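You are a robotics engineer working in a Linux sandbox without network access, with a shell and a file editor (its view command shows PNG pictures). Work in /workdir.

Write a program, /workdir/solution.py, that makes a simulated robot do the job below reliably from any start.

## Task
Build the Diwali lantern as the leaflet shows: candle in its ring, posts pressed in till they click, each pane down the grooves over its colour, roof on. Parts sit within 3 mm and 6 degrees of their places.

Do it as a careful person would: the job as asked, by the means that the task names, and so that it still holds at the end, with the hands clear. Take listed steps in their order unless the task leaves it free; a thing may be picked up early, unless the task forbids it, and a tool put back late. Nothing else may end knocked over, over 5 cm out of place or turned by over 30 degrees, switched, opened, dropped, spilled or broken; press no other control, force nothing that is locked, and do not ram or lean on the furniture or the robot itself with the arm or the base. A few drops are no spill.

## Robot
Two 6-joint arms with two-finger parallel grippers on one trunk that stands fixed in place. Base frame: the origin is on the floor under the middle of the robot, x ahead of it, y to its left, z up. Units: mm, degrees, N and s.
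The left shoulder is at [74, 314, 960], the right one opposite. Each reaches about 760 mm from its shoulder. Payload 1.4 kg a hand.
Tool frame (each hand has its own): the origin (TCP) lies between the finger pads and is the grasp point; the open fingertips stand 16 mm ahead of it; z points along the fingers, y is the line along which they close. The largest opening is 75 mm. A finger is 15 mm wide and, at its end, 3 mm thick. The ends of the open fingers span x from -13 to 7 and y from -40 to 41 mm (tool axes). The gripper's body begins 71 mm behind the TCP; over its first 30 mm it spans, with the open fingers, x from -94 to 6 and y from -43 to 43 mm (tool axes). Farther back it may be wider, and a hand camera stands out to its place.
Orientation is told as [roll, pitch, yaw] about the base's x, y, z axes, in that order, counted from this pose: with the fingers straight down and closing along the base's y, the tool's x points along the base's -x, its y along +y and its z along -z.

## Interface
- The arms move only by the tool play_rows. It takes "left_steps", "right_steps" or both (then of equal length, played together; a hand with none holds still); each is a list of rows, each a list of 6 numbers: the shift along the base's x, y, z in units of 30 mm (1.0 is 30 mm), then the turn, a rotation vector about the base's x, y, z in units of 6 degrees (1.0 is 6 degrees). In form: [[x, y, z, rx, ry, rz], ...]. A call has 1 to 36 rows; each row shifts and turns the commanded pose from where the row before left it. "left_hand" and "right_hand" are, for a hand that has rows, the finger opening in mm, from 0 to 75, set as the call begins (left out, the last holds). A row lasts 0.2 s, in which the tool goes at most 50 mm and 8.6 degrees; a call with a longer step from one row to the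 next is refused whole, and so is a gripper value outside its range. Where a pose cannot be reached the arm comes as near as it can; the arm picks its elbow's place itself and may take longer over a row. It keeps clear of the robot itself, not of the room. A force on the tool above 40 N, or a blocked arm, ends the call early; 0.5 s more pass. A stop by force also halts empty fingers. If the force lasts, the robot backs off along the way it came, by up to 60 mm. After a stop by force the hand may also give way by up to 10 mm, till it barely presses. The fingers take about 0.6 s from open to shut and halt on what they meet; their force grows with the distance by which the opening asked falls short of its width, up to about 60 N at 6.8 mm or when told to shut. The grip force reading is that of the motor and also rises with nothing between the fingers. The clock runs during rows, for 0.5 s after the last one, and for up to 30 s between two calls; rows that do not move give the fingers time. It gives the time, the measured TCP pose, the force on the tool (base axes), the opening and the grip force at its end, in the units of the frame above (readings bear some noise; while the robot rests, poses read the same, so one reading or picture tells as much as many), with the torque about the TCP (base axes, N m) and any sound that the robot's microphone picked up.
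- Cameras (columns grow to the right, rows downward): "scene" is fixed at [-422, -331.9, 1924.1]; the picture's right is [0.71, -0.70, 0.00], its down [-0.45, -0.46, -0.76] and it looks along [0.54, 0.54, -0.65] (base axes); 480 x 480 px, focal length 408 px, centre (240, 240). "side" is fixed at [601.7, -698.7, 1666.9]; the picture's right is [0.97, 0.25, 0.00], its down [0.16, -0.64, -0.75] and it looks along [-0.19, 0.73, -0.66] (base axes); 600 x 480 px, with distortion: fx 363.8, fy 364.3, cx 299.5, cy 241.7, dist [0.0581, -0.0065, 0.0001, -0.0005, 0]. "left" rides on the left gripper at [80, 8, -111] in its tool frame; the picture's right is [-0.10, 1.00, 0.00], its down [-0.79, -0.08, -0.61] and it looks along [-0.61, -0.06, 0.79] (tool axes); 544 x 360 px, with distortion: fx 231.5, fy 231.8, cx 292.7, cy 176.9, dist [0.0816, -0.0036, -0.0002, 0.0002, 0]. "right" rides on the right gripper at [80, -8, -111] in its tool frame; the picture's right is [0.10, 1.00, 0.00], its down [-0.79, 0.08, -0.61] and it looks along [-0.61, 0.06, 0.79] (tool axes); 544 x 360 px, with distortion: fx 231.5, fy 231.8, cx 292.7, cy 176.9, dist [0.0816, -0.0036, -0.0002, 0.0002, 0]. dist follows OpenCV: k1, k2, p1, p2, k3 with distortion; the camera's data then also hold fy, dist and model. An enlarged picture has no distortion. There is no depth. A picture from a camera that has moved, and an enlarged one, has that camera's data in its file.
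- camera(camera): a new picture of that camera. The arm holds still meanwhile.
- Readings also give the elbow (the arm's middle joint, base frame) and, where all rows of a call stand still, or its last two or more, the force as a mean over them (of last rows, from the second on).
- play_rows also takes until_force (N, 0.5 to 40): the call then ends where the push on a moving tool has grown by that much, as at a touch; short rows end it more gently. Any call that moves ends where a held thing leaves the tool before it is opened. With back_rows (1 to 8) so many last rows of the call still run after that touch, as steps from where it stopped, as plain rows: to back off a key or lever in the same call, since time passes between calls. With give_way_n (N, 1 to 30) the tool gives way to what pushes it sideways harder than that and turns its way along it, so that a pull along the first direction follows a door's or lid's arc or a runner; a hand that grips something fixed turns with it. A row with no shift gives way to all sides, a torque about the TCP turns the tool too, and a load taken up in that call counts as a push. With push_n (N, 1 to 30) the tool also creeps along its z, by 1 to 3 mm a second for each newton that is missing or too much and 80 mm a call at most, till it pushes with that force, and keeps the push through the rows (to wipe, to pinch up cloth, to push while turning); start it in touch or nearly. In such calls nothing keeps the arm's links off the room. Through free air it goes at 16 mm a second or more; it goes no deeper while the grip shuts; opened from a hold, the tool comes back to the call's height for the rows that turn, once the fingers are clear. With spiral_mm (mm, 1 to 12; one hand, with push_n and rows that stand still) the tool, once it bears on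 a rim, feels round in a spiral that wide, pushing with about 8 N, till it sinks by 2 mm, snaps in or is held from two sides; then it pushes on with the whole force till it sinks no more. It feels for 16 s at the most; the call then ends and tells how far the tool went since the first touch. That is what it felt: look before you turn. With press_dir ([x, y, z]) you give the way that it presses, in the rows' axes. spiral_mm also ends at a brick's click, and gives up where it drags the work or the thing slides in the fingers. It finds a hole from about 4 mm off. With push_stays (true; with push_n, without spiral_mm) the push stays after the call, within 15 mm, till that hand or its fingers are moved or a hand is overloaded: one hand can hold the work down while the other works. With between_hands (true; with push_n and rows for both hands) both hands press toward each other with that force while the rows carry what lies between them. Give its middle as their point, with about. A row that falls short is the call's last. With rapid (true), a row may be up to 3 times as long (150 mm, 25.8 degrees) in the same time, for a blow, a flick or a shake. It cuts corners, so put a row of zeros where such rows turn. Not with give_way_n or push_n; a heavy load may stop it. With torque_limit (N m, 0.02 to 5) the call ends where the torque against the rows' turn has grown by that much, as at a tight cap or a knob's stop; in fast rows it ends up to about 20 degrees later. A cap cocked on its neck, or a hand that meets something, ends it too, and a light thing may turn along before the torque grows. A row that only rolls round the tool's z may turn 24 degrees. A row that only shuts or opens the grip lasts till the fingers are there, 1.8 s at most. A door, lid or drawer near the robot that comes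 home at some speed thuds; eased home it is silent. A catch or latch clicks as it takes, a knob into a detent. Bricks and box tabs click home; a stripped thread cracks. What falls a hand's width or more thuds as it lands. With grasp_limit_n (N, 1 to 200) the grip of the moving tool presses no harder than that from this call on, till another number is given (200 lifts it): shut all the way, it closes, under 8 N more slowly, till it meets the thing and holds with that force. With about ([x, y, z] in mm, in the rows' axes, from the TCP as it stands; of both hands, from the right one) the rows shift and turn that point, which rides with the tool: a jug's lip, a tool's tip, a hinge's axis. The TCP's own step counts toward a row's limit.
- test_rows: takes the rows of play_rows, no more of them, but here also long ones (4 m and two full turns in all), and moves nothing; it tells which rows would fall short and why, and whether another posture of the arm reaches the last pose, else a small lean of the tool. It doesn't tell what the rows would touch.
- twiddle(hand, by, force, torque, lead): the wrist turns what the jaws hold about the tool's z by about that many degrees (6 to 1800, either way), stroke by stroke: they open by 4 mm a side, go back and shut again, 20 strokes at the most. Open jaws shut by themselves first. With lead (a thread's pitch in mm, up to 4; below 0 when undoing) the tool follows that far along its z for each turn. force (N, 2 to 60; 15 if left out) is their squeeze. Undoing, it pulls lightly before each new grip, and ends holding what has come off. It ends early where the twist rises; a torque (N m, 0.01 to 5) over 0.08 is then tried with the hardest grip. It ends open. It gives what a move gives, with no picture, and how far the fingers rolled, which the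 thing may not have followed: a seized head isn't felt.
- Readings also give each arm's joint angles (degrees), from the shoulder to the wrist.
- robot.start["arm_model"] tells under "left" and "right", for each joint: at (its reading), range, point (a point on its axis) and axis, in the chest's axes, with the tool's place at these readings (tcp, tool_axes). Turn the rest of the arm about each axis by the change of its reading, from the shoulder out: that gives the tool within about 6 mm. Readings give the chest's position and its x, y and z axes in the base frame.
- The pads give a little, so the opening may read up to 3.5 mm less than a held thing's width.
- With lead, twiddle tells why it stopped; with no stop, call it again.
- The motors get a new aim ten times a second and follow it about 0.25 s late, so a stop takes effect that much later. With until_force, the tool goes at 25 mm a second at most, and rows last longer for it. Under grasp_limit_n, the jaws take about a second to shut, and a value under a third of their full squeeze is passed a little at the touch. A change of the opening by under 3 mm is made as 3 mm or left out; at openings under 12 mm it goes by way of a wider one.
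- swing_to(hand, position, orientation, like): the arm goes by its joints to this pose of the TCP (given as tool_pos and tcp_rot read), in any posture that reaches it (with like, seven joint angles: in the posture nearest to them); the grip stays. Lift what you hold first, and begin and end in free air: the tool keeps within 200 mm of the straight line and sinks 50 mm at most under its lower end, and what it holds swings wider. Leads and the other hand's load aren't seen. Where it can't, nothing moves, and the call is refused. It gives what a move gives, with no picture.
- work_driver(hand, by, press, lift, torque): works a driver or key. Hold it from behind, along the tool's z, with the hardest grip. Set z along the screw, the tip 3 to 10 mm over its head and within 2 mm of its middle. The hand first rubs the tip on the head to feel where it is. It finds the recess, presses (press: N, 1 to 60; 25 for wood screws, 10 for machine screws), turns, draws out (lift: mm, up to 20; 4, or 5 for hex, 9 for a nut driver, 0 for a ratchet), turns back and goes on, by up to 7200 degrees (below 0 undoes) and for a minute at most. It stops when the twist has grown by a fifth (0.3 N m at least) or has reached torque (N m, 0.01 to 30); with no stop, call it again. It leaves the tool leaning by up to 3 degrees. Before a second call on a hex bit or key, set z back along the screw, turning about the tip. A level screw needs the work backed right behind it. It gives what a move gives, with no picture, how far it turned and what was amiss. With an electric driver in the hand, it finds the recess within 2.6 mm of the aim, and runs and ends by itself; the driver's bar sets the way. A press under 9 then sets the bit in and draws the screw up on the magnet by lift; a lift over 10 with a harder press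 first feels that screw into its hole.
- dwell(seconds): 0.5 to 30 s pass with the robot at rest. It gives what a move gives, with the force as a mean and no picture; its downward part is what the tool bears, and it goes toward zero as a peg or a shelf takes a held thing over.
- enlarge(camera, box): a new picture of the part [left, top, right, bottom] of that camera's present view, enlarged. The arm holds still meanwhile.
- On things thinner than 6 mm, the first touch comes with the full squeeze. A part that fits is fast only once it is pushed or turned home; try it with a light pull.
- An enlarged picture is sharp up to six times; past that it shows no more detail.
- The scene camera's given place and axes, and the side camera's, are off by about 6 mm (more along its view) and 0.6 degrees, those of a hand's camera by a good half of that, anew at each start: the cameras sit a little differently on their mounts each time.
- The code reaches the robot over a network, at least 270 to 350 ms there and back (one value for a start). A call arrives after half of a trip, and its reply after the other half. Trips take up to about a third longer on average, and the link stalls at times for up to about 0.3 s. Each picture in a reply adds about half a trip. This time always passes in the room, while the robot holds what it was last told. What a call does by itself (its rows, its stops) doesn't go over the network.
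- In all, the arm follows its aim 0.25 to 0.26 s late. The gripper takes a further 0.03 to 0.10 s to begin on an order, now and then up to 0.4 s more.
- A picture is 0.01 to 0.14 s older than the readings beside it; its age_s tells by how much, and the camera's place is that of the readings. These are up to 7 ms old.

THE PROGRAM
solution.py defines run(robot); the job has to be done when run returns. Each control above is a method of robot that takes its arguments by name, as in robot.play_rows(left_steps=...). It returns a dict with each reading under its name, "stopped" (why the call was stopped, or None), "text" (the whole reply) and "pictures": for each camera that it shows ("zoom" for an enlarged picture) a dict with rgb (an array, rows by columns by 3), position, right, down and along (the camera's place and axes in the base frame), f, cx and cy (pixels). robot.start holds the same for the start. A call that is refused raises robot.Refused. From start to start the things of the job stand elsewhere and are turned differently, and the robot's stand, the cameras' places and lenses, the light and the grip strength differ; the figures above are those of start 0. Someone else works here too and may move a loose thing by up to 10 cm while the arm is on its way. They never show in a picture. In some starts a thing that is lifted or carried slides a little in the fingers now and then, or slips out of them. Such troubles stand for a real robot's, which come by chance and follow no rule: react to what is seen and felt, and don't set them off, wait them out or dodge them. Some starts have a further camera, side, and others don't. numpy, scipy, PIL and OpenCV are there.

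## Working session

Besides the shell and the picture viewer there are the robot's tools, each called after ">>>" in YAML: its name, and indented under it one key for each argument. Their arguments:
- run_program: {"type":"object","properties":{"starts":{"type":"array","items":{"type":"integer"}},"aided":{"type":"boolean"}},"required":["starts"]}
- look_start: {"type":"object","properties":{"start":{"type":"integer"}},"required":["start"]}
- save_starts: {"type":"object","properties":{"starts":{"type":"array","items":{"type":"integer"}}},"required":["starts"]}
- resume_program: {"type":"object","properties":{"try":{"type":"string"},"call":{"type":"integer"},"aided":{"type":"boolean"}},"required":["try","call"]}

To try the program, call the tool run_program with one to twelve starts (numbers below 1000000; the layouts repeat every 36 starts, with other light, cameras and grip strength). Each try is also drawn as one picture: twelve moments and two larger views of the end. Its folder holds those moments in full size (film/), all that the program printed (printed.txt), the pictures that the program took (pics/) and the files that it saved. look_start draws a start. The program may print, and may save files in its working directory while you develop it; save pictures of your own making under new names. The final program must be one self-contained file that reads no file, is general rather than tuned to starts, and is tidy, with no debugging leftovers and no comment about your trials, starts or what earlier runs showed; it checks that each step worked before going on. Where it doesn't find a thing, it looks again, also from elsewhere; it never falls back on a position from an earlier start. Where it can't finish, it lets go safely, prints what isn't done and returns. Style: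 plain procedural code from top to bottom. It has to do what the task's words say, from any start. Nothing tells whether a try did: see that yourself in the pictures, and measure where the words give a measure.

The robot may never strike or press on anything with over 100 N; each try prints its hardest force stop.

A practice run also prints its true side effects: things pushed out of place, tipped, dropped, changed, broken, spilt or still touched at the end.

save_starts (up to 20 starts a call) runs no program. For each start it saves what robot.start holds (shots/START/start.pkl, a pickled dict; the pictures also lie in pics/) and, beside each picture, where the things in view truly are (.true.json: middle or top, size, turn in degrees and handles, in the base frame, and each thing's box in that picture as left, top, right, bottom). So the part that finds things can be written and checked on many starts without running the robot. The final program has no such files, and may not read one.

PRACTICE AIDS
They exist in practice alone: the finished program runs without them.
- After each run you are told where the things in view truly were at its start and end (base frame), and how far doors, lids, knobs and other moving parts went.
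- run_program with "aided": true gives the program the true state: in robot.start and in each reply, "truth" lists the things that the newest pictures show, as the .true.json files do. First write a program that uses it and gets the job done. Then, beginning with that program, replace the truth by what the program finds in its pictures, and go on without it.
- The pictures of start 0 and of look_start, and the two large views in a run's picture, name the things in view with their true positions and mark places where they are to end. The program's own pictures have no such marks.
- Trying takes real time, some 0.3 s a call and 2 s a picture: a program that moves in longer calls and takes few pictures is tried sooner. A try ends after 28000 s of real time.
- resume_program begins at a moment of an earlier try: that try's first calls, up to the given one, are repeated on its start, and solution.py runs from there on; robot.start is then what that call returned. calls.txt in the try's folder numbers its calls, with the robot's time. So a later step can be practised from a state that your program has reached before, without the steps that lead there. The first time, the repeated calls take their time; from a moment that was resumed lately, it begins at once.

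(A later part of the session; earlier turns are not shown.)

```bash
cd /workdir; cat src/c_vision.py src/d_models.py
```

```text
# ---------------------------------------------------------------- edge models

def make_model(solids=(), prints=(), spacing=2.0):
    """Edge samples of convex solids (corner lists) and of flat printed outlines (corners, normal)."""
    edges, hulls = [], []
    for corners in solids:
        hull = ConvexHull(corners)
        hulls.append(np.unique(hull.equations.round(4), axis=0))
        for face, (ends, others) in enumerate(zip(hull.simplices, hull.neighbors)):
            for k, other in enumerate(others):
                n1, n2 = hull.equations[face, :3], hull.equations[other, :3]
                if other > face and n1 @ n2 < 0.9995:
                    edges.append((hull.points[ends[k - 1]], hull.points[ends[k - 2]], n1, n2, n1 @ n2 < 0.93))
    for corners, normal in prints:
        edges += [(a, b, normal, normal, True) for a, b in zip(corners, np.roll(corners, 1, 0))]
    rows = []
    for a, b, n1, n2, crisp in edges:
        length = norm(b - a)
        count = int(np.ceil(length / spacing / max(1, (length / 12) ** 0.5)))
        if length > 1.2:
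            rows += [np.r_[a + (b - a) * (k + 0.5) / count, (b - a) / length, n1, n2, crisp] for k in range(count)]
    corners = np.vstack(list(solids) + [c for c, _ in prints])
    middle = (corners.min(0) + corners.max(0)) / 2
    return {"samples": np.array(rows), "hulls": hulls, "middle": middle, "reach": norm(corners - middle, axis=1).max()}


def combine(pieces):
    """One model from (model, pose) pairs."""
    samples, hulls = [], []
    for model, T in pieces:
        s, R = model["samples"], T[:3, :3]
        samples.append(np.c_[apply(T, s[:, :3]), s[:, 3:6] @ R.T, s[:, 6:9] @ R.T, s[:, 9:12] @ R.T, s[:, 12]])
        hulls += [planes @ inv(T) for planes in model["hulls"]]
    samples = np.vstack(samples)
    middle = samples[:, :3].mean(0)
    return {"samples": samples, "hulls": hulls, "middle": middle, "reach": norm(samples[:, :3] - middle, axis=1).max() + 3}


def hidden(model, T, eye, points):
    """Which points the model, at pose T, hides from the eye."""
    back = inv(T)
    eye, points = apply(back, eye), apply(back, points)
    rays = eye - points
    rays /= norm(rays, axis=1)[:, None]
    covered = np.zeros(len(points), bool)
    near = np.flatnonzero(norm(np.cross(model["middle"] - points, rays), axis=1) < model["reach"])
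    for planes in model["hulls"]:
        height = points[near] @ planes[:, :3].T + planes[:, 3] + 0.03
        rate = rays[near] @ planes[:, :3].T + 1e-9
        enter = np.where(rate < 0, -height / rate, 0).max(1)
        leave = np.where(rate > 0, -height / rate, 1e9).min(1)
        covered[near] |= leave > np.maximum(enter, 0) + 0.1
    return covered


def project(view, points):
    c = (points - view["pose"][:3, 3]) @ view["pose"][:3, :3]
    return c[..., :2] / np.maximum(c[..., 2:], 1) * view["f"] + view["centre"]


def in_picture(view, uv, margin=3):
    return ((uv > margin) & (uv < np.array(view["rgb"].shape[1::-1]) - 1 - margin)).all(-1)


def visible(view, model, T, others):
    """The model's edge samples that this view can show: points and directions in the model's frame."""
    s = model["samples"]
    eye = view["pose"][:3, 3]
    rays = apply(inv(T), eye) - s[:, :3]
    rays /= norm(rays, axis=1)[:, None]
    f1, f2 = (rays * s[:, 6:9]).sum(1), (rays * s[:, 9:12]).sum(1)
    drawn = np.where(s[:, 12] > 0, np.maximum(f1, f2) > 0.08, f1 * f2 < 0)
    s = s[drawn & in_picture(view, project(view, apply(T, s[:, :3])))]
    for blocker, pose in [(model, T)] + list(others) + [(m, view["pose"] @ P) for m, P in view["hand"]]:
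        s = s[~hidden(blocker, pose, eye, apply(T, s[:, :3]))]
    return s[:, :3], s[:, 3:6]


def outline(view, T, points, directions):
    """Pixels and pixel normals of edge samples."""
    uv = project(view, apply(T, points))
    along = project(view, apply(T, points + 0.1 * directions)) - uv
    along /= norm(along, axis=1)[:, None] + 1e-9
    return uv, np.c_[-along[:, 1], along[:, 0]]


def sample(image, uv):
    flat = uv.reshape(len(uv), -1, 2).astype(np.float32)
    values = cv2.remap(image, flat, None, cv2.INTER_LINEAR, borderMode=cv2.BORDER_CONSTANT)
    return values.reshape(uv.shape[:-1] + image.shape[2:])


def add_edges(view):
    """Stores the picture's colour gradients and its edge directions (doubled angle, 0 to 1 long)."""
    logs = np.log(view["rgb"].astype(np.float32) + 20)
    opponent = logs @ np.float32([[0.33, 0.8, 0.4], [0.33, -0.8, 0.4], [0.33, 0, -0.8]])
    opponent = cv2.GaussianBlur(opponent, (0, 0), 0.9)
    gx, gy = cv2.Sobel(opponent, -1, 1, 0) / 8, cv2.Sobel(opponent, -1, 0, 1) / 8
    xx, yy, xy = (gx * gx).sum(2), (gy * gy).sum(2), (gx * gy).sum(2)
    power = xx + yy
    view["floor"] = max(3 * np.sqrt(np.percentile(power, 25)), 0.008)
    view["tensor"] = np.dstack([xx, xy, yy])
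    scale = cv2.dilate(power, np.ones((5, 5))) + view["floor"] ** 2 * 2
    view["field"] = np.dstack([xx - yy, 2 * xy]) / scale[..., None]


def search(views, seen, T, frame, spans, step):
    """The pose on a grid round T (spans along and about the frame's axes) that meets the most edges."""
    points = np.vstack([p for p, _ in seen])
    local = apply(inv(frame) @ T, points)
    levers = [np.sqrt((np.delete(local, k, 1) ** 2).sum(1).mean()) for k in range(3)]
    steps = np.r_[step, step, step, np.degrees(step / np.array(levers))]
    axes = [np.linspace(-s, s, 2 * int(np.ceil(s / d)) + 1) for s, d in zip(spans, steps)]
    grid = np.array(list(itertools.product(*axes)))
    poses = frame @ pose_of(grid) @ inv(frame) @ T
    score, count = np.zeros(len(grid)), 0
    for view, (points, directions) in zip(views, seen):
        if len(points) < 8:
            continue
        chosen = np.random.default_rng(0).permutation(len(points))[:250]
        points, normals = points[chosen], outline(view, T, points[chosen], directions[chosen])[1]
        doubled = np.c_[normals[:, 0] ** 2 - normals[:, 1] ** 2, 2 * normals[:, 0] * normals[:, 1]]
        pixels = view["f"] / norm(apply(T, points.mean(0)) - view["pose"][:3, 3])
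        field = cv2.GaussianBlur(view["field"], (0, 0), max(0.5, 0.4 * step * pixels))
        relative = (inv(view["pose"]) @ poses)[:, :3].astype(np.float32)
        points = np.c_[points, np.ones(len(points))].T.astype(np.float32)
        for k in range(0, len(grid), 4000):
            c = relative[k:k + 4000] @ points
            uv = np.moveaxis(c[:, :2] / np.maximum(c[:, 2:], 1), 1, 2) * view["f"] + np.float32(view["centre"])
            score[k:k + 4000] += np.einsum("gnk,nk->g", sample(field, uv), doubled)
        count += points.shape[1]
    score *= 1 - 0.1 * ((grid / (np.array(spans) + 1e-9)) ** 2).mean(1)
    return poses[score.argmax()]


def nearest_edges(view, uv, normals, radius):
    """For each sample, how far along its normal the likeliest edge lies, and how clear it is."""
    offsets = np.arange(-np.ceil(radius) - 1, np.ceil(radius) + 1.1, 0.5)
    spots = uv[:, None] + offsets[:, None] * normals[:, None]
    along = np.c_[normals[:, 1], -normals[:, 0]][:, None]
    tensor = sum(sample(view["tensor"], spots + k * along) for k in (-1.2, 0, 1.2)) / 3
    nx, ny = normals[:, :1], normals[:, 1:]
    across = tensor[..., 0] * nx * nx + 2 * tensor[..., 1] * nx * ny + tensor[..., 2] * ny * ny
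    slope = np.sqrt(np.maximum(across, 0))
    aligned = across > 0.75 * (tensor[..., 0] + tensor[..., 2])
    peak = (slope[:, 1:-1] >= slope[:, :-2]) & (slope[:, 1:-1] > slope[:, 2:]) & aligned[:, 1:-1]
    clear = peak * np.clip(slope[:, 1:-1] / view["floor"] - 0.7, 0, None)
    clear /= clear + 1.5
    best = (clear * np.exp(-(offsets[1:-1] / radius) ** 2)).argmax(1)
    rows = np.arange(len(uv))
    a, b, c = slope[rows, best], slope[rows, best + 1], slope[rows, best + 2]
    return offsets[best + 1] + 0.25 * np.clip((c - a) / (2 * b - a - c + 1e-9), -1, 1), clear[rows, best]


def fit(views, model, T, trust, spans=None, step=1.0, frame=None, others=()):
    """Fits the model to the views from pose T; trust and spans refer to the frame's six axes.

    Returns the pose, the share of its edges that the pictures show, and the pose's covariance."""
    frame = T if frame is None else frame
    seen = [visible(view, model, T, others) for view in views]
    if sum(len(p) for p, _ in seen) < 16:
        return T, 0.0, np.diag(np.square(trust))
    start = T
    if spans is not None:
        T = search(views, seen, T, frame, spans, step)
    stiffness = np.diag(1 / np.square(trust))
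    for stage, radius in enumerate((1.5 * step, step, 0.7 * step, 0.5, 0.4, 0.4)):
        if stage in (0, 3):
            seen = [visible(view, model, T, others) for view in views]
        here = T @ inv(start) @ frame
        slopes, gaps, weights, scales = [], [], [], []
        for view, (points, directions) in zip(views, seen):
            if len(points) < 4:
                continue
            uv, normals = outline(view, T, points, directions)
            pixels = view["f"] / norm(apply(T, points.mean(0)) - view["pose"][:3, 3])
            gap, clear = nearest_edges(view, uv, normals, max(radius * pixels, 1.5))
            nudged = here @ pose_of(0.01 * np.eye(6)) @ inv(here) @ T
            slopes.append(np.array([((project(view, apply(N, points)) - uv) * normals).sum(1) / 0.01 for N in nudged]).T)
            gaps.append(gap)
            weights.append(clear)
            scales.append(np.full(len(gap), max(0.45 * radius * pixels, 0.6)))
        if not gaps:
            return start, 0.0, inv(stiffness)
        J, gap, weight, scale = map(np.concatenate, (slopes, gaps, weights, scales))
        drift = difference(np.eye(4), inv(frame) @ here)
        x = np.zeros(6)
        for _ in range(6):
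            w = 0.25 * weight / (1 + ((gap - J @ x) / scale) ** 2) ** 2 / scale ** 2
            information = J.T @ (J * w[:, None]) + stiffness
            x = np.linalg.solve(information, J.T @ (w * gap) - stiffness @ drift)
        T = here @ pose_of(x) @ inv(here) @ T
    share = ((abs(gap - J @ x) < 1.6 * scale) & (weight > 0.2)).mean()
    return T, share, inv(information)


# ---------------------------------------------------------------- the kit

def ring(radius, z, count, start=0.0):
    a = np.radians(start + np.arange(count) * 360 / count)
    return np.c_[radius * np.cos(a), radius * np.sin(a), np.full(count, z)]


def around(points):
    """Six copies, 60 degrees apart."""
    return [apply(turn("z", 60 * k), points) for k in range(6)]


def mirrored(points):
    return np.array([(x, s * y, z) for x, y, z in points for s in (1, -1)], float)


def base_model():
    """Origin in the middle of the top face; side k faces 60 k degrees."""
    marks = [np.array([(a, -20.3, 0.8), (b, -20.3, 0.8), (b, 20.3, 0.8), (a, 20.3, 0.8)]) for a, b in ((40.3, 57.95), (63.3, 73.9))]
    flat = around(marks[0]) + around(marks[1]) + around(ring(5.93, 0, 6, 30) + SOCKETS[0]) + [ring(23.5, 8, 24), ring(21, 8, 24)]
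    return make_model([np.vstack([ring(87.7, 0, 6, 30), ring(87.7, -13.6, 6, 30)])], [(m, (0, 0, 1)) for m in flat], 1.6)


def post_model():
    """Origin where the peg meets the body; grooves face 30, 90, ... degrees."""
    section = [(10.57, 0)] + [apply(turn("z", -30), (r, 1.89, 0))[:2] for r in (5.88, 10.03)]
    rib = mirrored([(x, y, z) for x, y in section for z in (0, 106.8)] + [(10, 2.04, 112), (6.5, 0.3, 112)])
    core = np.vstack([ring(6.79, z, 6) for z in (0, 112)])
    peg = np.vstack([ring(5.7, 0, 6, 30), ring(5.7, -8.5, 6, 30), ring(4.3, -10, 6, 30)])
    return make_model([core, peg] + around(rib))


def pane_model():
    """Origin in the middle of the lower edge; the faces look along x."""
    sheet = mirrored([(x, y, z) for x in (-1.7, 1.7) for y, z in ((25.4, 0), (28.1, 2.7), (28.1, 104.3), (25.4, 107))])
    petal = np.array([(0, 0.133, 0), (0, 0.575, 0.154), (0, 1, 0), (0, 0.575, -0.154)])
    flowers = [(apply(turn("x", 45 * k), petal) * size + (1.7 * face, 0, z), (face, 0, 0))
               for size, z in ((10.5, 20.75), (20.27, 53.15), (10.5, 85.55)) for k in range(8) for face in (1, -1)]
    return make_model([sheet], flowers, 4)


def roof_model():
    """Origin in the middle of the lower rim; sides face as the base's do."""
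    cover = np.vstack([ring(86.6, 0, 6, 30), ring(86.6, 12.1, 6, 30), ring(13.9, 40.2, 6, 30)])
    skirt = np.vstack([ring(11, 40.2, 24), ring(6, 47, 24)])
    knob = np.vstack([ring(10.9, 52.1, 24), ring(10.9, 65.7, 24), ring(3.1, 74, 24)])
    return make_model([cover, skirt, knob])


def candle_model():
    """Origin in the middle of the foot."""
    shoulder = [ring(16.85 + 2.3 * np.cos(a), 38.7 + 2.3 * np.sin(a), 32) for a in np.linspace(0, np.pi / 2, 6)]
    flame = np.vstack([ring(2.5, 44, 24), ring(4.6, 48.3, 24), ring(0.45, 62, 24)])
    return make_model([np.vstack([ring(19.15, 0, 32)] + shoulder), flame], [(ring(15.07, 41, 24), (0, 0, 1))])


SOCKETS = ring(70, 0, 6, 30)
BASE, POST, PANE, ROOF, CANDLE = base_model(), post_model(), pane_model(), roof_model(), candle_model()
FINGER_CORNERS = np.array([(4.3, 0, 16), (4.3, 3.05, 16), (-7.1, 0, 15.6), (-7.1, 3.05, 15.6),
                           (11, 0, -57), (11, 11.25, -57), (-63.4, 0, -57), (-63.4, 3.05, -57)])
FINGER = make_model([np.vstack([FINGER_CORNERS[:4], list(itertools.product((11, -98), (0, 20), (-55, -70)))])])
PALM = make_model([mirrored([(x, 50, z) for x in (-94, 14) for z in (-60, -170)])])
FLIP = np.diag([1.0, -1, 1, 1])


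def gripper(hand):
    """The hand's solids, with their poses in the tool frame."""
    half = shift(0, ARMS[hand]["width"] / 2, 0)
    return [(FINGER, half), (FINGER, FLIP @ half), (PALM, np.eye(4))]


def look(robot, hand, points=None, pad=8):
    """An undistorted picture from the hand's camera, zoomed in on these points if any are given."""
    arm = ARMS[hand]
    pose = tool(hand) @ arm["mount"]
    box = np.array([0, 0, 544, 360.0])
    if points is not None:
        c = apply(inv(pose), points)
        ray = c[:, :2] / np.maximum(c[:, 2:], 20)
        uv = np.clip(ray * (1 + 0.08 * (ray ** 2).sum(1)[:, None]) * 231.5 + (292.7, 176.9), 0, box[2:])
        half = box[2:] / 2 * np.clip(((np.ptp(uv, axis=0) + 2 * pad) / box[2:]).max(), 1 / 6, 1)
        middle = np.clip((uv.min(0) + uv.max(0)) / 2, half, box[2:] - half)
        box = np.r_[middle - half, middle + half]
    picture = robot.enlarge(camera=hand, box=box.round().astype(int).tolist())["pictures"]["zoom"]
    view = {"rgb": np.asarray(picture["rgb"], np.uint8), "pose": pose, "f": picture["f"], "q": arm["q"].copy(), "white": arm["white"],
            "centre": np.array([picture["cx"], picture["cy"]]),
            "hand": [(model, inv(pose) @ tool(h) @ T) for h in (hand, OTHER[hand]) for model, T in gripper(h)]}
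    add_edges(view)
    dbg("look", hand, view)  #DBG
    return view


def viewpoint(hand, target, heading, tilt, distance, roll=0, aim=21):
    """The tool pose from which the camera sees the target at this distance, aim degrees clear of the fingertips."""
    T = turn("z", heading) @ turn("x", roll) @ pointing(0, tilt)
    return shift(*(target - apply(T @ ARMS[hand]["mount"] @ turn("x", aim), (0, 0, distance)))) @ T
```

```bash
cd /workdir; cat src/g_plan.py src/h_handle.py
```

```text
# ---------------------------------------------------------------- planning

# For each kind: upright columns (x, y, top, radius) that hold it, its lowest point, the angle at which it repeats and
# how far it may lean; how high it is gripped and with which point of the pads, its width there, the opening and force
# to take it; the heights over its seat to measure at and to feel it enter, and how exactly it has to be lined up.
KINDS = {
    "base": dict(model=BASE, columns=[(0, 0, 8, 24), (0, 0, 0, 88)], foot=-14, repeat=15, lean=0,
                 grip=0.5, pad=(1, 0, 16), width=47, opening=64, force=40),
    "candle": dict(model=CANDLE, columns=[(0, 0, 42, 19), (0, 0, 62, 5)], foot=0, repeat=15, lean=0,
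                   grip=27, pad=(-2, 0, 4), width=38, opening=66, force=30, hover=19, entry=-1, play=(1.1, 1.1)),
    "post": dict(model=POST, columns=[(0, 0, 112, 10.6)], foot=-10, repeat=60, lean=0,
                 grip=78, pad=(-3, 0, 4), width=20, opening=46, force=200, hover=21, entry=2, play=(0.9, 0.9)),
    "pane": dict(model=PANE, columns=[(0, y, 108, 4) for y in range(-24, 25, 12)], foot=0, repeat=180, lean=3,
                 grip=82, pad=(-2, 0, 8), width=56.7, opening=75, force=25, hover=121, entry=99, play=(0.7, 1.3)),
    "roof": dict(model=ROOF, columns=[(0, 0, 74, 11), (0, 0, 33, 45), (0, 0, 16, 87)], foot=0, repeat=60, lean=5,
                 grip=58, pad=(-2, 0, 7), width=21.5, opening=55, force=200, hover=21, entry=-1, play=(1, 1))}
FIXTURES = {"post": make_model([mirrored([(x, 30, z) for x in (-30, 30) for z in (-0.1, -14)])]),
            "pane": make_model([mirrored([(x, 35, z) for x in (-8, 8) for z in (0, 21)])])}
BODY = np.array([(80, 0, -111, 24), (45, 0, -112, 18), (-44, 0, -150, 45), (-44, 0, -215, 45)]
                + [(x, y, -90, 32) for x in (-18, -62) for y in (-22, 22)], float)
FINGERS = np.array([(x, y, z, r) for x, z, r in ((-3, 2, 16), (-20, -40, 30)) for y in (-40, 40)], float)
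PARTS = []


def part_of(kind):
    return next(p for p in PARTS if p["kind"] == kind)


def upright(part):
    """The part's pose, set straight about the point where it is gripped."""
    to_grip = shift(0, 0, KINDS[part["kind"]]["grip"])
    return level(part["pose"] @ to_grip) @ inv(to_grip)


def placed_at(T, balls):
    balls = np.asarray(balls, float)
    return np.c_[apply(T, balls[:, :3]), balls[:, 3]]


def standing_parts(but=None):
    held = [arm["load"] for arm in ARMS.values()]
    return [p for p in PARTS if p["pose"] is not None and not any(p is other for other in held + [but])]


def columns_of(parts):
    return np.vstack([[(0, 0, 0, 1)]] + [placed_at(p["pose"], KINDS[p["kind"]]["columns"]) for p in parts])


def clearance(balls, columns):
    aside = np.maximum(norm(balls[:, None, :2] - columns[:, :2], axis=2) - columns[:, 3], 0)
    return (np.hypot(aside, np.maximum(balls[:, None, 2] - columns[:, 2], 0)) - balls[:, 3:]).min()


@functools.cache
def hand_balls(opening):
    """Balls that fill the hand's body and the wedge in which its fingers move, but for their tips."""
    wedge = [(x, y * (opening / 2 + 1 + 3.4 * k), 14 - 14 * k, 2)
             for k in range(1, 6) for x in np.linspace(3 + 1.2 * k, -6 - 18 * k, 2 + k) for y in np.linspace(-1, 1, 5)]
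    return np.vstack([BODY, wedge])


def slack(hand, T, columns, opening=75):
    """Roughly how many mm the hand keeps from the parts, the robot's own body and the end of its reach."""
    balls = placed_at(T, hand_balls(opening))
    x, y, z = balls[0, :3]
    return min(3 * margin(hand, T), clearance(balls, columns), max(x - 185, z - 897),
               np.hypot(x - 60, abs(y) - 300) - 94, T[0, 3] - 215)


def hands_apart(A, B):
    a, b = placed_at(A, np.vstack([BODY, FINGERS])), placed_at(B, np.vstack([BODY, FINGERS]))
    return (norm(a[:, None, :3] - b[:, :3], axis=2) - a[:, 3:] - b[:, 3]).min()


def grip_on(kind, tilt, heading=0):
    """The tool's pose in the part's frame."""
    return shift(0, 0, KINDS[kind]["grip"]) @ pointing(heading, tilt) @ shift(*-np.array(KINDS[kind]["pad"], float))


def raised(hand, T, z):
    """The pose lifted to height z, and drawn in toward the arm as far as that needs."""
    T = shift(0, 0, max(z - T[2, 3], 0)) @ T
    inward = standing(0, 0, 0, bearing(hand, T[:3, 3]))[:3, 0] * -10
    for _ in range(9):
        if inverse(hand, T)[2] > -52:
            break
        T = shift(*inward) @ T
    return T


def way_out(hand, kind, pose, grip, way, columns):
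    """The tool's poses from a part's place, straight up between two heights, to carrying height; and the slack on that way."""
    poses = [shift(0, 0, height) @ pose @ grip for height in way]
    poses.append(raised(hand, poses[1], columns[:, 2].max() + 25 + grip[2, 3] - KINDS[kind]["foot"]))
    room = min(slack(hand, P, columns, KINDS[kind]["opening"]) for P in poses)
    if room > -20 and norm(poses[2][:2, 3] - poses[1][:2, 3]) > 1:
        foot = [(x, y, KINDS[kind]["foot"] + r, r) for x, y, _, r in KINDS[kind]["columns"]]
        room = min(room, *[clearance(placed_at(P @ inv(grip), foot), columns) for P in between(hand, poses[1], poses[2], 20)])
    return poses, room


def best_turn(hand, kind, pose, grip, way, columns):
    """The turn about its own axis that leaves a part looking the same and suits the arm best, as (slack, turn)."""
    ahead = yaw_of(pose @ grip @ DOWN) - bearing(hand, pose[:3, 3])
    return max((min(way_out(hand, kind, pose @ turn("z", a), grip, way, columns)[1], 15) - 0.01 * abs(wrap(ahead + a)), a)
               for a in range(0, 360, KINDS[kind]["repeat"]) if abs(wrap(ahead + a)) < 100)


def seat_way(kind, grip):
    """The heights over its seat at which a part is let go and from which it comes down. The fingers stay above a pane's posts."""
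    release = 118 - apply(grip, FINGER_CORNERS)[:, 2].min() if kind == "pane" else 0
    return release, max(KINDS[kind]["hover"] + 20, 80)


def plan_carry(part, goal):
    """The hand, tilt and turn that serve best both where the part stands and at its goal, as (slack, hand, tilt, turn)."""
    kind, columns, plans = part["kind"], columns_of(standing_parts(part)), []
    for hand, tilt in itertools.product(HANDS, range(-5, 56, 5)):
        grip = grip_on(kind, tilt)
        here, spin = best_turn(hand, kind, upright(part), grip, (0, 35), columns)
        room = min(here, best_turn(hand, kind, goal, grip, seat_way(kind, grip), columns)[0])
        plans.append((room - 0.3 * abs(tilt - 18) + 0.04 * HANDS[hand] * part["pose"][1, 3], room, hand, tilt, spin))
    return max(plans)[1:]


def plan_watch(hand, target, work):
    """A pose from which the idle hand sees the target well and keeps clear of the working hand's poses."""
    columns, parts, plans = columns_of(standing_parts()), standing_parts(), []
    across = yaw_of(work[-1] @ DOWN) + 90
    for heading, tilt, distance in itertools.product(np.arange(0, 121, 15) * -HANDS[hand], (15, 25, 35), (330, 390, 450, 510)):
        T = viewpoint(hand, target, heading, tilt, distance, aim=12)
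        room = min(slack(hand, T, columns), T[2, 3] - columns[:, 2].max() - 45, 12)
        if room > -10:
            room = min(room, *[hands_apart(T, P) - 78 for P in work])
            plans.append((room - distance / 60 - abs(wrap(heading - across, 180)) / 15, T))
    plans = sorted(plans, key=lambda plan: -plan[0])[:12]
    spots = target + ring(9, 0, 6)

    def merit(plan):
        eye = (plan[1] @ ARMS[hand]["mount"])[:3, 3]
        return plan[0] - 8 * np.any([hidden(KINDS[p["kind"]]["model"], p["pose"], eye, spots) for p in parts], 0).mean()

    return max(plans, key=merit)[1]


# ---------------------------------------------------------------- seeing the parts

class Trouble(Exception):
    """A step did not work. A second argument names a part that is not where it was thought to be."""


def note_pose(part, T):
    """Notes where a part is; all that is built on the base goes with it."""
    part["pose"] = T
    for other in PARTS if part["kind"] == "base" else ():
        if other["seat"] is not None:
            other["pose"] = level(T) @ other["seat"]


def occluders(*but):
    return [(KINDS[p["kind"]]["model"], p["pose"]) for p in PARTS if p["pose"] is not None and not any(p is b for b in but)]


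def extent(part, high=200):
    """Points that span the part up to a height of its own."""
    points = KINDS[part["kind"]]["model"]["samples"][:, :3]
    return apply(part["pose"], points[points[:, 2] < high])


def check_standing(robot, hand, part, span=11, spin=4):
    """Measures a standing part in a close picture; says whether it is there."""
    name, kind = part["kind"], KINDS[part["kind"]]
    view = look(robot, hand, extent(part), 20)
    others = occluders(part) + ([(FIXTURES[name], part["pose"])] if name in FIXTURES else [])
    trust, lean = [5, 5, 2, 0.7 + kind["lean"], 0.7 + kind["lean"], 3], kind["lean"]
    T, share, _ = fit([view], kind["model"], part["pose"], trust, [span, span, 3, 0, 0, spin * (name != "candle")], span / 9, others=others)
    T, share, _ = fit([view], kind["model"], T, trust, [3, 2, 2, lean * (name == "roof"), lean, 0], 1.0, T @ shift(0, 0, kind["grip"]), others)
    dbg("standing", name, view["id"], part["pose"], T, share)  #DBG
    if share > 0.45:
        note_pose(part, T)
        part["colour"] = colour_at([view], apply(T, PANE_FACE)) if name == "pane" else None
    return share > 0.45


def check_held(robot, hand, part, view=None):
    """Measures how the part sits in the fingers. Returns the covariance, in the part's axes."""
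    part["pose"] = tool(hand) @ inv(part["grip"])
    view = view or look(robot, hand, extent(part), 20)
    model, pads = KINDS[part["kind"]]["model"], standing(*apply(tool(hand), KINDS[part["kind"]]["pad"]), yaw_of(tool(hand) @ DOWN))
    fits = []
    for spans, step in (([2, 1, 4, 0, 2, 0], 1.0), ([8, 1, 32, 0, 12, 0], 1.6), ([5, 2, 12, 6, 8, 10], 2.4)):
        T = fit([view], model, part["pose"], [3, 1.5, 3, 2, 3, 2], spans, step, pads)[0]
        fits.append(fit([view], model, T, [3, 3, 3, 2, 2, 2], None, 0.6))
        dbg("held", part["kind"], view["id"], part["pose"], *fits[-1][:2])  #DBG
        if fits[-1][1] > 0.62:
            break
    T, share, spread = max(fits, key=lambda result: result[1])
    if share < 0.45:
        raise Trouble("the %s is not seen in the fingers" % part["kind"])
    part["pose"], part["grip"] = T, inv(T) @ tool(hand)
    return spread


def frame_parts():
    return [p for p in PARTS if p["seat"] is not None and p["kind"] in ("base", "post")]


def find_frame(view, about):
    """Where the view shows the base with its posts, and the covariance in the axes given; None if it does not."""
    model, others = combine([(KINDS[p["kind"]]["model"], p["seat"]) for p in frame_parts()]), occluders(*frame_parts())
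    B = part_of("base")["pose"]
    B = fit([view], model, B, [8, 8, 4, 0.6, 0.6, 1], [16, 16, 0, 0, 0, 0], 1.6, ray_frame(view, B[:3, 3]), others)[0]
    B, share, spread = fit([view], model, B, [3, 3, 3, 0.6, 0.6, 1], [3, 3, 3, 0, 0, 2], 1.2, about, others)
    dbg("frame", view["id"], part_of("base")["pose"], B, share)  #DBG
    return (B, spread) if share > 0.42 else None


def measure(robot, hand, part, seat):
    """Where the held part is, seen from its seat: both hands' cameras measure it against the lantern."""
    base = part_of("base")
    part["pose"] = tool(hand) @ inv(part["grip"])
    near = look(robot, hand, np.vstack([extent(part), apply(part["pose"], ring(50, -15, 8))]), 6)
    far = look(robot, OTHER[hand], np.vstack([extent(p) for p in frame_parts()] + [extent(part, 60)]), 6)
    spread, P = check_held(robot, hand, part, near), part["pose"]
    near_frame, far_frame = find_frame(near, P), find_frame(far, P)
    if near_frame is None and far_frame is None:
        raise Trouble("the base is not where it was", base)
    B, doubt = near_frame or (base["pose"], np.diag([3, 3, 3, 0.6, 0.6, 1]) ** 2)
    results = [(near, B, P, spread + doubt)]
    if far_frame:
        far["pose"] = B @ inv(far_frame[0]) @ far["pose"]
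        others = [(model, B @ inv(base["pose"]) @ T) for model, T in occluders(part)]
        T, share, spread = fit([far], KINDS[part["kind"]]["model"], P, [3, 3, 3, 1, 1, 1], [7, 7, 5, 0, 0, 0], 1.2, others=others)
        results.append((far, B, T, far_frame[1] + (spread if share > 0.4 else 100 * np.eye(6))))
    information, total = np.zeros((6, 6)), np.zeros(6)
    for view, B, T, spread in results:
        ray = np.r_[apply(inv(T), view["pose"][:3, 3]), 0, 0, 0] * 0.003
        weight = inv(spread + np.outer(ray, ray) + np.diag([0.08] * 3 + [0.15] * 3) ** 2)
        information, total = information + weight, total + weight @ difference(np.eye(4), inv(B @ seat) @ T)
        dbg("measure", part["kind"], view["id"], T, B, difference(np.eye(4), inv(B @ seat) @ T), np.sqrt(np.diag(inv(weight))))  #DBG
    x = np.linalg.solve(information, total)
    note_pose(base, P @ inv(pose_of(x)) @ inv(seat))
    dbg("fused", part["kind"], x, np.sqrt(np.diag(inv(information))))  #DBG
    return x


def check_seated(robot, hands, part, seat):
    """How far a part is off its seat, by the first of these hands' cameras that shows it there; None if none does."""
    base, model = part_of("base"), KINDS[part["kind"]]["model"]
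    for hand in hands:
        part["pose"] = base["pose"] @ seat
        view = look(robot, hand, np.vstack([extent(p) for p in frame_parts() + [part]]), 6)
        found = find_frame(view, base["pose"])
        view["pose"] = base["pose"] @ inv(found[0]) @ view["pose"] if found else view["pose"]
        for spans, step in (([0, 0, 3, 0, 0, 0], 1.0), ([4, 4, 48 if part["kind"] == "pane" else 12, 5, 5, 0], 2.0)) if found else ():
            T, share, _ = fit([view], model, part["pose"], [1.5, 1.5, 5, 1.5, 1.5, 2], spans, step, others=occluders(part))
            dbg("seated", part["kind"], view["id"], T, found[0], share, 1, difference(np.eye(4), inv(part["pose"]) @ T))  #DBG
            if share > 0.45:
                part["pose"] = T
                return difference(np.eye(4), inv(base["pose"] @ seat) @ T)
    return None


# ---------------------------------------------------------------- handling

def checked(stopped):
    if stopped:
        raise Trouble("a move was cut short: " + stopped)


def safe_height():
    return columns_of(standing_parts())[:, 2].max() + 50


def parking(hand):
    return shift(290, 430 * HANDS[hand], 1000) @ pointing(25 * HANDS[hand], 10)


def make_room(robot, hand, poses):
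    """Parks the other hand if it is empty and in the way."""
    other = OTHER[hand]
    if ARMS[other]["load"] is None and min(hands_apart(tool(other), T) for T in poses) < 76:
        move(robot, other, [raised(other, tool(other), safe_height()), parking(other)])


def travel(robot, hand, T, opening=75):
    """Takes the empty hand to a pose by way of a height that clears the parts."""
    poses = [raised(hand, P, safe_height()) for P in (tool(hand), T)] + [T]
    make_room(robot, hand, between(hand, poses[0], poses[1], 40) + [T])
    poses = [P for P, last in zip(poses, [tool(hand)] + poses) if norm(difference(last, P)) > 2]
    return move(robot, hand, poses or [T], **{hand + "_hand": opening})


def holds(hand, part):
    return abs(ARMS[hand]["width"] - KINDS[part["kind"]]["width"] + 1) < 3.5


def take(robot, hand, part, tilt, spin):
    """Looks at the part from just above it, comes down round it and grips it."""
    name, kind, colour = part["kind"], KINDS[part["kind"]], part["colour"]
    grip = grip_on(name, tilt, spin)
    drop = max(c[2] for c in kind["columns"]) - kind["grip"] + 24
    for _ in range(3):
        before = upright(part)
        checked(travel(robot, hand, shift(0, 0, drop) @ before @ grip, kind["opening"]))
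        if not check_standing(robot, hand, part):
            raise Trouble("the %s is not where it was" % name, part)
        if norm(difference(before, upright(part))[:2]) < 7:
            break
    if part["colour"] != colour:
        raise Trouble("the pane has another colour than it seemed to")
    checked(land(robot, hand, upright(part) @ grip, drop - 8, free=name != "base"))
    set_fingers(robot, hand, 0, grasp_limit_n=kind["force"])
    if not holds(hand, part):
        let_go(robot, hand, part)
        raise Trouble("the fingers missed the " + name, part)
    grip = inv(upright(part)) @ tool(hand)
    part["grip"], part["home"] = grip @ shift(0, apply(inv(grip), (0, 0, kind["grip"]))[1], 0), part["pose"]
    ARMS[hand]["load"] = part


def let_go(robot, hand, part):
    """Takes the strain off the arm, opens the fingers and rises clear."""
    glide(robot, hand, [ARMS[hand]["q"]] * 2)
    set_fingers(robot, hand, KINDS[part["kind"]]["opening"])
    ARMS[hand]["load"] = None
    top = apply(part["pose"], (0, 0, max(c[2] for c in KINDS[part["kind"]]["columns"])))[2]
    move(robot, hand, [shift(0, 0, np.clip(top + 25 - tool(hand)[2, 3], 25, 60)) @ tool(hand)], 12)


def pick_up(robot, part, seat):
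    """Takes a part in the way that suits its seat and lifts it clear of the others. Returns the hand."""
    room, hand, tilt, spin = plan_carry(part, part_of("base")["pose"] @ seat)
    dbg("plan", part["kind"], room, hand, tilt, spin)  #DBG
    if room < -15:
        raise Trouble("no hand can carry the %s to its place" % part["kind"])
    take(robot, hand, part, tilt, spin)
    way = way_out(hand, part["kind"], upright(part), part["grip"], (0, 35), columns_of(standing_parts()))[0]
    checked(move(robot, hand, way[1:2], 12))
    checked(move(robot, hand, way[2:]))
    check_held(robot, hand, part)
    return hand


def line_up(robot, hand, part, seat):
    """Brings the held part to hover right over its seat. Returns the tool's pose that would seat it."""
    kind = KINDS[part["kind"]]
    goal = part_of("base")["pose"] @ seat @ part["grip"]
    for attempt in range(8):
        checked(land(robot, hand, shift(0, 0, kind["hover"]) @ goal, 8))
        x = measure(robot, hand, part, seat)
        goal = part["pose"] @ inv(pose_of(x)) @ part["grip"]
        if norm(x[:2] / kind["play"]) < 1 + 0.15 * attempt and abs(x[2] - kind["hover"]) < 5 and norm(x[3:5]) < 1.2 and abs(x[5]) < 3:
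            return goal
    raise Trouble("the %s would not line up" % part["kind"])


def above(hand, goal):
    return tool(hand)[2, 3] - goal[2, 3]


def enter(robot, hand, part, seat):
    """Lowers the held part into its seat; where it meets a rim, feels for the way in or starts anew."""
    name, kind = part["kind"], KINDS[part["kind"]]
    for attempt in range(4):
        goal = line_up(robot, hand, part, seat)
        checked(sink(robot, hand, above(hand, goal) - kind["entry"]))
        dbg("entry", name, above(hand, goal) - kind["entry"], difference(goal, tool(hand)))  #DBG
        if 5 <= above(hand, goal) - kind["entry"] < 12 and (name == "candle" or name != "pane" and attempt):
            play(robot, hand, [ARMS[hand]["command"]] * 3, push_n=4, spiral_mm=4, press_dir=[0, 0, -1])
            dbg("spiral", name, above(hand, goal) - kind["entry"], difference(goal, tool(hand)))  #DBG
        if above(hand, goal) - kind["entry"] < 5:
            return goal
        checked(move(robot, hand, [shift(0, 0, kind["hover"] + 4) @ goal], 8))
    raise Trouble("the %s would not go in" % name)


def clicked(hand):
    return "snap" in ARMS[hand]["heard"] or "click" in ARMS[hand]["heard"]


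def press(robot, hand, goal, forces):
    """Pushes down to the goal ever harder, till something clicks."""
    for force in forces:
        if clicked(hand) or glide(robot, hand, [joints_for(hand, shift(0, 0, -above(hand, goal) - 1) @ tool(hand))] * 3, 3, push=force):
            return
        dbg("press", force, above(hand, goal), ARMS[hand]["heard"])  #DBG


def tamp(robot, hand, part, seat, forces):
    """Presses on the top of a part with the shut fingertips, till it is home."""
    top = shift(0, 0, KINDS[part["kind"]]["columns"][0][2])
    tips = [standing(*(part["pose"] @ top)[:3, 3], yaw_of(tool(hand) @ DOWN)) @ pointing(0, tilt) @ shift(-1, 0, -16) for tilt in range(0, 46, 5)]
    T = next((T for T in tips if slack(hand, shift(0, 0, 25) @ T, columns_of([])) > 8), tips[-1])
    checked(travel(robot, hand, shift(0, 0, 25) @ T, 0))
    for _ in range(2):
        checked(land(robot, hand, shift(0, 0, 6) @ T, 8))
    press(robot, hand, shift(0, 0, (part_of("base")["pose"] @ seat)[2, 3] - part["pose"][2, 3]) @ T, forces)
    move(robot, hand, [shift(0, 0, 40) @ T], 10)
    set_fingers(robot, hand, 75)


def put_in(robot, hand, part, seat):
    """Carries the held part to its seat, puts it in and makes sure that it is home."""
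    name, base, watcher = part["kind"], part_of("base"), OTHER[hand]
    columns, way = columns_of(standing_parts()), seat_way(name, part["grip"])
    seat = seat @ turn("z", best_turn(hand, name, base["pose"] @ seat, part["grip"], way, columns)[1])
    poses = way_out(hand, name, base["pose"] @ seat, part["grip"], way, columns)[0]
    travel(robot, watcher, plan_watch(watcher, apply(base["pose"] @ seat, (0, 0, KINDS[name]["hover"] - 8)), poses + [tool(hand)]))
    checked(move(robot, hand, poses[:0:-1]))
    check_held(robot, hand, part)
    ARMS[hand]["heard"] = ""
    goal = enter(robot, hand, part, seat)
    if name == "post":
        press(robot, hand, goal, (6, 12, 18, 24, 30))
    if name == "pane":
        checked(sink(robot, hand, above(hand, goal) - seat_way(name, part["grip"])[0], 8))
    part["pose"] = base["pose"] @ seat
    let_go(robot, hand, part)
    for attempt in range(3):
        travel(robot, hand, raised(hand, tool(hand), safe_height()))
        x = check_seated(robot, (hand, watcher) if name == "pane" else (watcher, hand), part, seat)
        if x is None:
            raise Trouble("the %s is not seen in its place" % name, part)
        if norm(x[:2]) < 2.8 and x[2] < 3.2 and norm(x[3:5]) < 3 and (name != "post" or clicked(hand)):
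            part["seat"], part["pose"] = seat, base["pose"] @ seat
            return
        if name not in ("post", "pane") or attempt == 2:
            raise Trouble("the %s is not home" % name)
        tamp(robot, hand, part, seat, (10, 18, 26, 32, 37) if name == "post" else (3, 6))


def move_base(robot, goal):
    """Carries the base by its ring, just off the board, to this pose."""
    base = part_of("base")
    start, columns, plans = base["pose"], columns_of(standing_parts(base)), []
    there = standing(*goal[:2, 3], start[2, 3], yaw_of(start) + wrap(yaw_of(goal) - yaw_of(start), 60))
    for hand, tilt, aside in itertools.product(HANDS, range(0, 36, 5), range(-90, 91, 15)):
        spin = bearing(hand, start[:3, 3]) + aside - yaw_of(start)
        poses = [P @ grip_on("base", tilt, spin) for P in (start, there)]
        room = min(slack(hand, P, columns, 64) for P in poses[:1] + between(hand, *poses, 30))
        plans.append((min(room, 25) - 0.3 * abs(tilt - 5) - 0.02 * abs(aside), hand, tilt, spin))
    _, hand, tilt, spin = max(plans)
    dbg("plan", "base", max(plans), start, there)  #DBG
    take(robot, hand, base, tilt, spin)
    lifted = shift(0, 0, 14) @ tool(hand)
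    for weight in (4, 6, 8, 10, 12):
        checked(glide(robot, hand, [joints_for(hand, lifted)] * 3, 12, push=-weight))
        if above(hand, lifted) > -7:
            break
    checked(move(robot, hand, [shift(0, 0, 14) @ there @ base["grip"]], 10, push=-weight))
    checked(glide(robot, hand, [joints_for(hand, there @ base["grip"])] * 2, 6))
    note_pose(base, shift(0, 0, -above(hand, there @ base["grip"])) @ tool(hand) @ inv(base["grip"]))
    dbg("carried", base["pose"], weight)  #DBG
    let_go(robot, hand, base)
    if not check_standing(robot, hand, base):
        raise Trouble("the base is not where it was put", base)
    travel(robot, hand, parking(hand))
```

```bash
cd /workdir; cat src/e_find.py src/f_calib.py
```

```text
# ---------------------------------------------------------------- finding things by colour

HUES = {"pink": (322, 20), "green": (148, 32), "yellow": (48, 13)}


def ramp(value, low, high):
    return np.clip((value - low) / (high - low), 0, 1)


def colour_maps(view):
    """How much each pixel looks like each colour of the kit; the grey fingers give the white balance."""
    if "maps" in view:
        return view["maps"]
    hsv = cv2.cvtColor(cv2.GaussianBlur(view["rgb"] / view["white"], (0, 0), 0.8).astype(np.float32), cv2.COLOR_RGB2HSV)
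    hue, strength, value = hsv[..., 0], hsv[..., 1], hsv[..., 2] / np.percentile(hsv[..., 2], 85)

    def like(middle, width, weakest):
        return ramp(abs(wrap(hue - middle)), width + 5, width - 3) * ramp(strength, weakest - 0.08, weakest + 0.04) * ramp(value, 0.1, 0.2)

    maps = {name: like(*HUES[name], 0.5 if name == "yellow" else 0.35) for name in HUES}
    maps["vivid"] = np.max(list(maps.values()), 0)
    maps["dark"] = ramp(value, 0.72, 0.55) * ramp(strength, 0.45, 0.3)
    maps["red"], maps["gold"], maps["flame"] = like(358, 12, 0.35), like(36, 18, 0.62), like(36, 11, 0.42) * ramp(value, 0.6, 0.8)
    maps["pale"] = ramp(value, 0.55, 0.75) * ramp(strength, 0.3, 0.18)
    maps["brass"], maps["glow"] = np.maximum(maps["gold"], maps["flame"]), cv2.dilate(maps["flame"], np.ones((7, 7)))
    maps["open"] = np.ones(hue.shape, np.float32)
    for model, T in view["hand"]:
        corners = apply(view["pose"] @ T, model["samples"][:, :3])
        corners = corners[apply(inv(view["pose"]), corners)[:, 2] > 15]
        if len(corners):
            cv2.fillConvexPoly(maps["open"], cv2.convexHull(project(view, corners).astype(np.int32)), 0)
    view["maps"] = {name: (image * maps["open"]).astype(np.float32) for name, image in maps.items()}
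    return view["maps"]


def scan(views, pattern, z, yaws=(0,), step=4.0, apart=30, most=8):
    """The likeliest places for a thing standing at height z, as (score, pose), the best first.

    The pattern lists (colour, wanted or not, points in the thing's frame)."""
    x, y = np.meshgrid(np.arange(170, 720, step), np.arange(-640, 640, step), indexing="ij")
    spots = np.c_[x.ravel(), y.ravel(), np.full(x.size, z)]
    best, best_yaw = np.zeros(len(spots)), np.zeros(len(spots))
    for yaw in yaws:
        logs, weights = np.zeros(len(spots)), np.zeros(len(spots))
        for view in views:
            maps = colour_maps(view)
            first = apply(turn("z", yaw), pattern[0][2])
            tried = np.flatnonzero(in_picture(view, project(view, spots + first.mean(0))))
            score, weight = np.ones(len(tried)), np.ones(len(tried))
            for colour, wanted, points in pattern:
                live = np.flatnonzero((score > 0.05) & (weight > 0))
                for part in np.array_split(live, len(live) // 20000 + 1) if len(live) else ():
                    uv = project(view, spots[tried[part], None] + apply(turn("z", yaw), points))
                    free = sample(maps["open"], uv).mean(1)
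                    share = sample(maps[colour], uv).mean(1) / (free + 1e-6)
                    score[part] *= share if wanted else 1 - 0.7 * share
                    weight[part] = np.minimum(weight[part], ramp(free, 0.55, 0.9))
            logs[tried] += weight * np.sqrt(score)
            weights[tried] += weight
        total = (logs / np.maximum(weights, 1)) ** 2
        best_yaw[total > best] = yaw
        best = np.maximum(best, total)
    best = cv2.GaussianBlur(best.reshape(x.shape), (0, 0), 0.7).ravel()
    found = []
    while len(found) < most and best.max() > 0.1:
        k = best.argmax()
        found.append((best[k], standing(*spots[k], best_yaw[k])))
        best[norm(spots - spots[k], axis=1) < apart] = 0
    return found


def column(heights, y=0):
    return np.array([(0, y, z) for z in heights], float)


RACK = np.array([(x, y, 0) for x in (-70, 0, 70) for y in (-30, 30)], float)
ROW = np.array([(x, 0, 0) for x in range(-125, 126, 50)], float)
PANE_FACE = mirrored([(0, 21, z) for z in (75, 88, 101)])
MARKS = ((0, 40.3, 57.95), (0, 63.3, 73.9), (1, -20.3, 20.3))
BASE_LOOKS = [("vivid", True, np.vstack(around([(49, -13, 0), (49, 13, 0), (68, -13, 0), (68, 13, 0)]))),
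              ("dark", True, np.vstack([ring(r, 0, 6, 30) for r in (31, 54, 80)] + [ring(32, 0, 6)]))]
POST_LOOKS = [("gold", True, column(range(6, 95, 12))), ("brass", True, ring(4, 111, 5)),
              ("brass", False, ring(19, 112, 10)), ("gold", False, ring(18, 0, 10))]
ROOF_LOOKS = [("red", True, np.vstack([ring(76, 16, 6, 30), ring(64, 17, 6), ring(40, 32, 6)])), ("red", False, ring(88, 6, 6)),
              ("glow", True, ring(5, 68, 3))]
CANDLE_LOOKS = [("glow", True, column((48, 54))), ("pale", True, ring(16, 42, 12)), ("pale", True, ring(16, 15, 8)), ("brass", False, ring(24, 50, 12))]


def pane_looks(colour):
    return [(colour, True, PANE_FACE), (colour, False, PANE_FACE * (1, 1.7, 1)), (colour, False, mirrored([(0, 15, 119)]))]


def lay_pattern(places, pattern):
    """The pose that lays a pattern of points best on these scored places; None if too few of them meet one."""
    scores, spots = np.array([s for s, _ in places]), np.array([T[:3, 3] for _, T in places])

    def support(T):
        return (scores * np.exp(-(norm(apply(T, pattern)[:, None] - spots, axis=2) / 11) ** 2)).max(1)

    guesses = [standing(*spot, yaw) @ shift(*-point) for spot in spots for point in pattern for yaw in range(-90, 90, 3)]
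    if not guesses:
        return None
    T = max(guesses, key=lambda T: support(T).sum())
    x = least_squares(lambda x: 1 - support(T @ standing(x[0], x[1], 0, x[2])), np.zeros(3)).x
    T = T @ standing(x[0], x[1], 0, x[2])
    dbg("pattern", T, support(T))  #DBG
    return T if (support(T) > 0.09).sum() >= 5 else None


def colour_at(views, points):
    """The kit's colour that these points show most in the views."""
    return max(HUES, key=lambda colour: sum(sample(colour_maps(view)[colour], project(view, points)).sum() for view in views))


def marks_on(views, B):
    return [colour_at(views, apply(B @ turn("z", 60 * k), mirrored([(x, 8, 0) for x in (46, 52, 68)]))) for k in range(6)]


def white_of(view):
    """The colour of the fingers in a wide picture, scaled to a mean of one."""
    pad = [(x, 0, z) for z in range(-45, -10, 2) for x in range(-20, 0, 2)]
    colour = np.vstack([sample(view["rgb"], project(view, apply(view["pose"] @ T, pad))) for _, T in view["hand"][:2]]).mean(0)
    return colour / colour.mean()


def ray_frame(view, point):
    """A frame at the point whose z runs toward the camera."""
    z = view["pose"][:3, 3] - point
    z /= norm(z)
    y = np.cross(z, view["pose"][:3, 0])
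    y /= norm(y)
    T = shift(*point)
    T[:3, :3] = np.c_[np.cross(y, z), y, z]
    return T


def register(view, B):
    """Turns the view so that the base, if it shows there, is seen where it is known to be."""
    T, share, _ = fit([view], BASE, B, [15, 15, 8, 1, 1, 1], [22, 22, 0, 0, 0, 0], 2.0, ray_frame(view, B[:3, 3]))
    eye = view["pose"][:3, 3]
    dbg("register", view.get("id"), share, norm(np.cross(T[:3, 3] - eye, B[:3, 3] - eye)) / norm(B[:3, 3] - eye))  #DBG
    if share > 0.45:
        view["pose"][:3, :3] = Rotation.align_vectors([B[:3, 3] - eye], [T[:3, 3] - eye])[0].as_matrix() @ view["pose"][:3, :3]


def overlay_base(view, T):
    """Lays the base's colour marks over those in the picture, from a rough pose."""
    x, y = np.meshgrid(np.arange(26, 76, 3.0), np.arange(-36, 37, 3.0))
    side = np.c_[x.ravel(), y.ravel(), np.zeros(x.size)][(abs(y) < 0.577 * x).ravel()]
    frame, maps = ray_frame(view, T[:3, 3]), colour_maps(view)
    pixels = view["f"] / norm(T[:3, 3] - view["pose"][:3, 3])
    points, guess = apply(inv(frame) @ T, np.vstack(around(side))), np.zeros(6)
    for blur in (5.0, 2.5):
        image = cv2.GaussianBlur(maps["vivid"], (0, 0), blur * pixels * 0.9)
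        band = [ndtr((side[:, k] - a) / blur) - ndtr((side[:, k] - b) / blur) for k, a, b in MARKS]
        wanted = np.tile((band[0] + band[1]) * band[2], 6)
        usable = sample(cv2.erode(maps["open"], np.ones((7, 7)), borderValue=0), project(view, apply(frame @ pose_of(guess), points)))

        def misfit(g):
            return np.r_[(sample(image, project(view, apply(frame @ pose_of(g - 100), points))) - wanted) * usable,
                         (g - 100) / [30, 30, 60, 8, 8, 10] * 0.4]

        guess = least_squares(misfit, guess + 100, diff_step=0.005, loss="cauchy", f_scale=0.2, max_nfev=15).x - 100
    return frame @ pose_of(guess) @ inv(frame) @ T


def find_base(view, heights):
    """The base in one picture, with no idea where it is; None if it is not there."""
    places = [p for z in heights for p in scan([view], BASE_LOOKS, z, range(0, 60, 10), 5.0, most=1)]
    for _, T in sorted(places, key=lambda p: -p[0])[:3]:
        T, share, _ = fit([view], BASE, overlay_base(view, T), [15, 15, 15, 4, 4, 4], None, 1.5)
        if share > 0.45 and lean_of(T) < 12:
            return T
    return None


# ---------------------------------------------------------------- calibration

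def fit_mount(view, hand):
    """Corrects the camera's place on the hand from a picture of the open fingers."""
    arm = ARMS[hand]
    corners = FINGER_CORNERS + (0, arm["width"] / 2, 0)
    fingers, T = make_model([corners, corners * (1, -1, 1)], spacing=1.0), view["pose"] @ inv(arm["mount"])
    bare = [dict(view, hand=[])]
    T = fit(bare, fingers, T, [4, 4, 4, 0.3, 0.3, 0.3], [10, 10, 9, 0, 0, 0], 0.7, ray_frame(view, T[:3, 3]))[0]
    T, share, _ = fit(bare, fingers, T, [4, 4, 4, 0.3, 0.3, 0.3], None, 0.5)
    if share > 0.5:
        arm["mount"] = inv(T) @ view["pose"]
    return share > 0.5


def calibrate(sightings):
    """Finds the joints' offsets from sightings (hand, joint angles, base in the camera, covariance) of the base.

    Returns the base's pose, or None if the sightings disagree."""
    def seen(hand, q, M):
        return forward(hand, q) @ ARMS[hand]["mount"] @ M

    poses = [seen(hand, q + ARMS[hand]["offset"], M) for hand, q, M, _ in sightings]
    guess = standing(*np.median([T[:3, 3] for T in poses], 0), yaw_of(poses[0]))
    terms = []
    for (hand, q, M, spread), T in zip(sightings, poses):
        M = M @ turn("z", 60 * round((yaw_of(guess) - yaw_of(T)) / 60))
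        J = np.array([difference(seen(hand, q, M), seen(hand, q + d, M)) for d in 0.15 * np.eye(6)])
        axes = np.kron(np.eye(2), T[:3, :3])
        terms.append((hand, q, M, inv(np.linalg.cholesky(J.T @ J + axes @ spread @ axes.T + np.diag([0.3] * 3 + [0.01] * 3)))))

    def misfit(x):
        offsets, B = dict(zip(HANDS, x[:12].reshape(2, 6))), guess @ standing(*x[12:])
        return np.concatenate([W @ difference(B, seen(hand, q + offsets[hand], M)) for hand, q, M, W in terms] + [x[:12] / 2.0])

    result = least_squares(misfit, np.zeros(16), loss="soft_l1", f_scale=2)
    dbg("calib", result.x, result.fun)  #DBG
    if result.fun.std() > 1.4:
        return None
    for hand, offset in zip(HANDS, result.x[:12].reshape(2, 6)):
        ARMS[hand]["offset"] = offset
    return guess @ standing(*result.x[12:])
```

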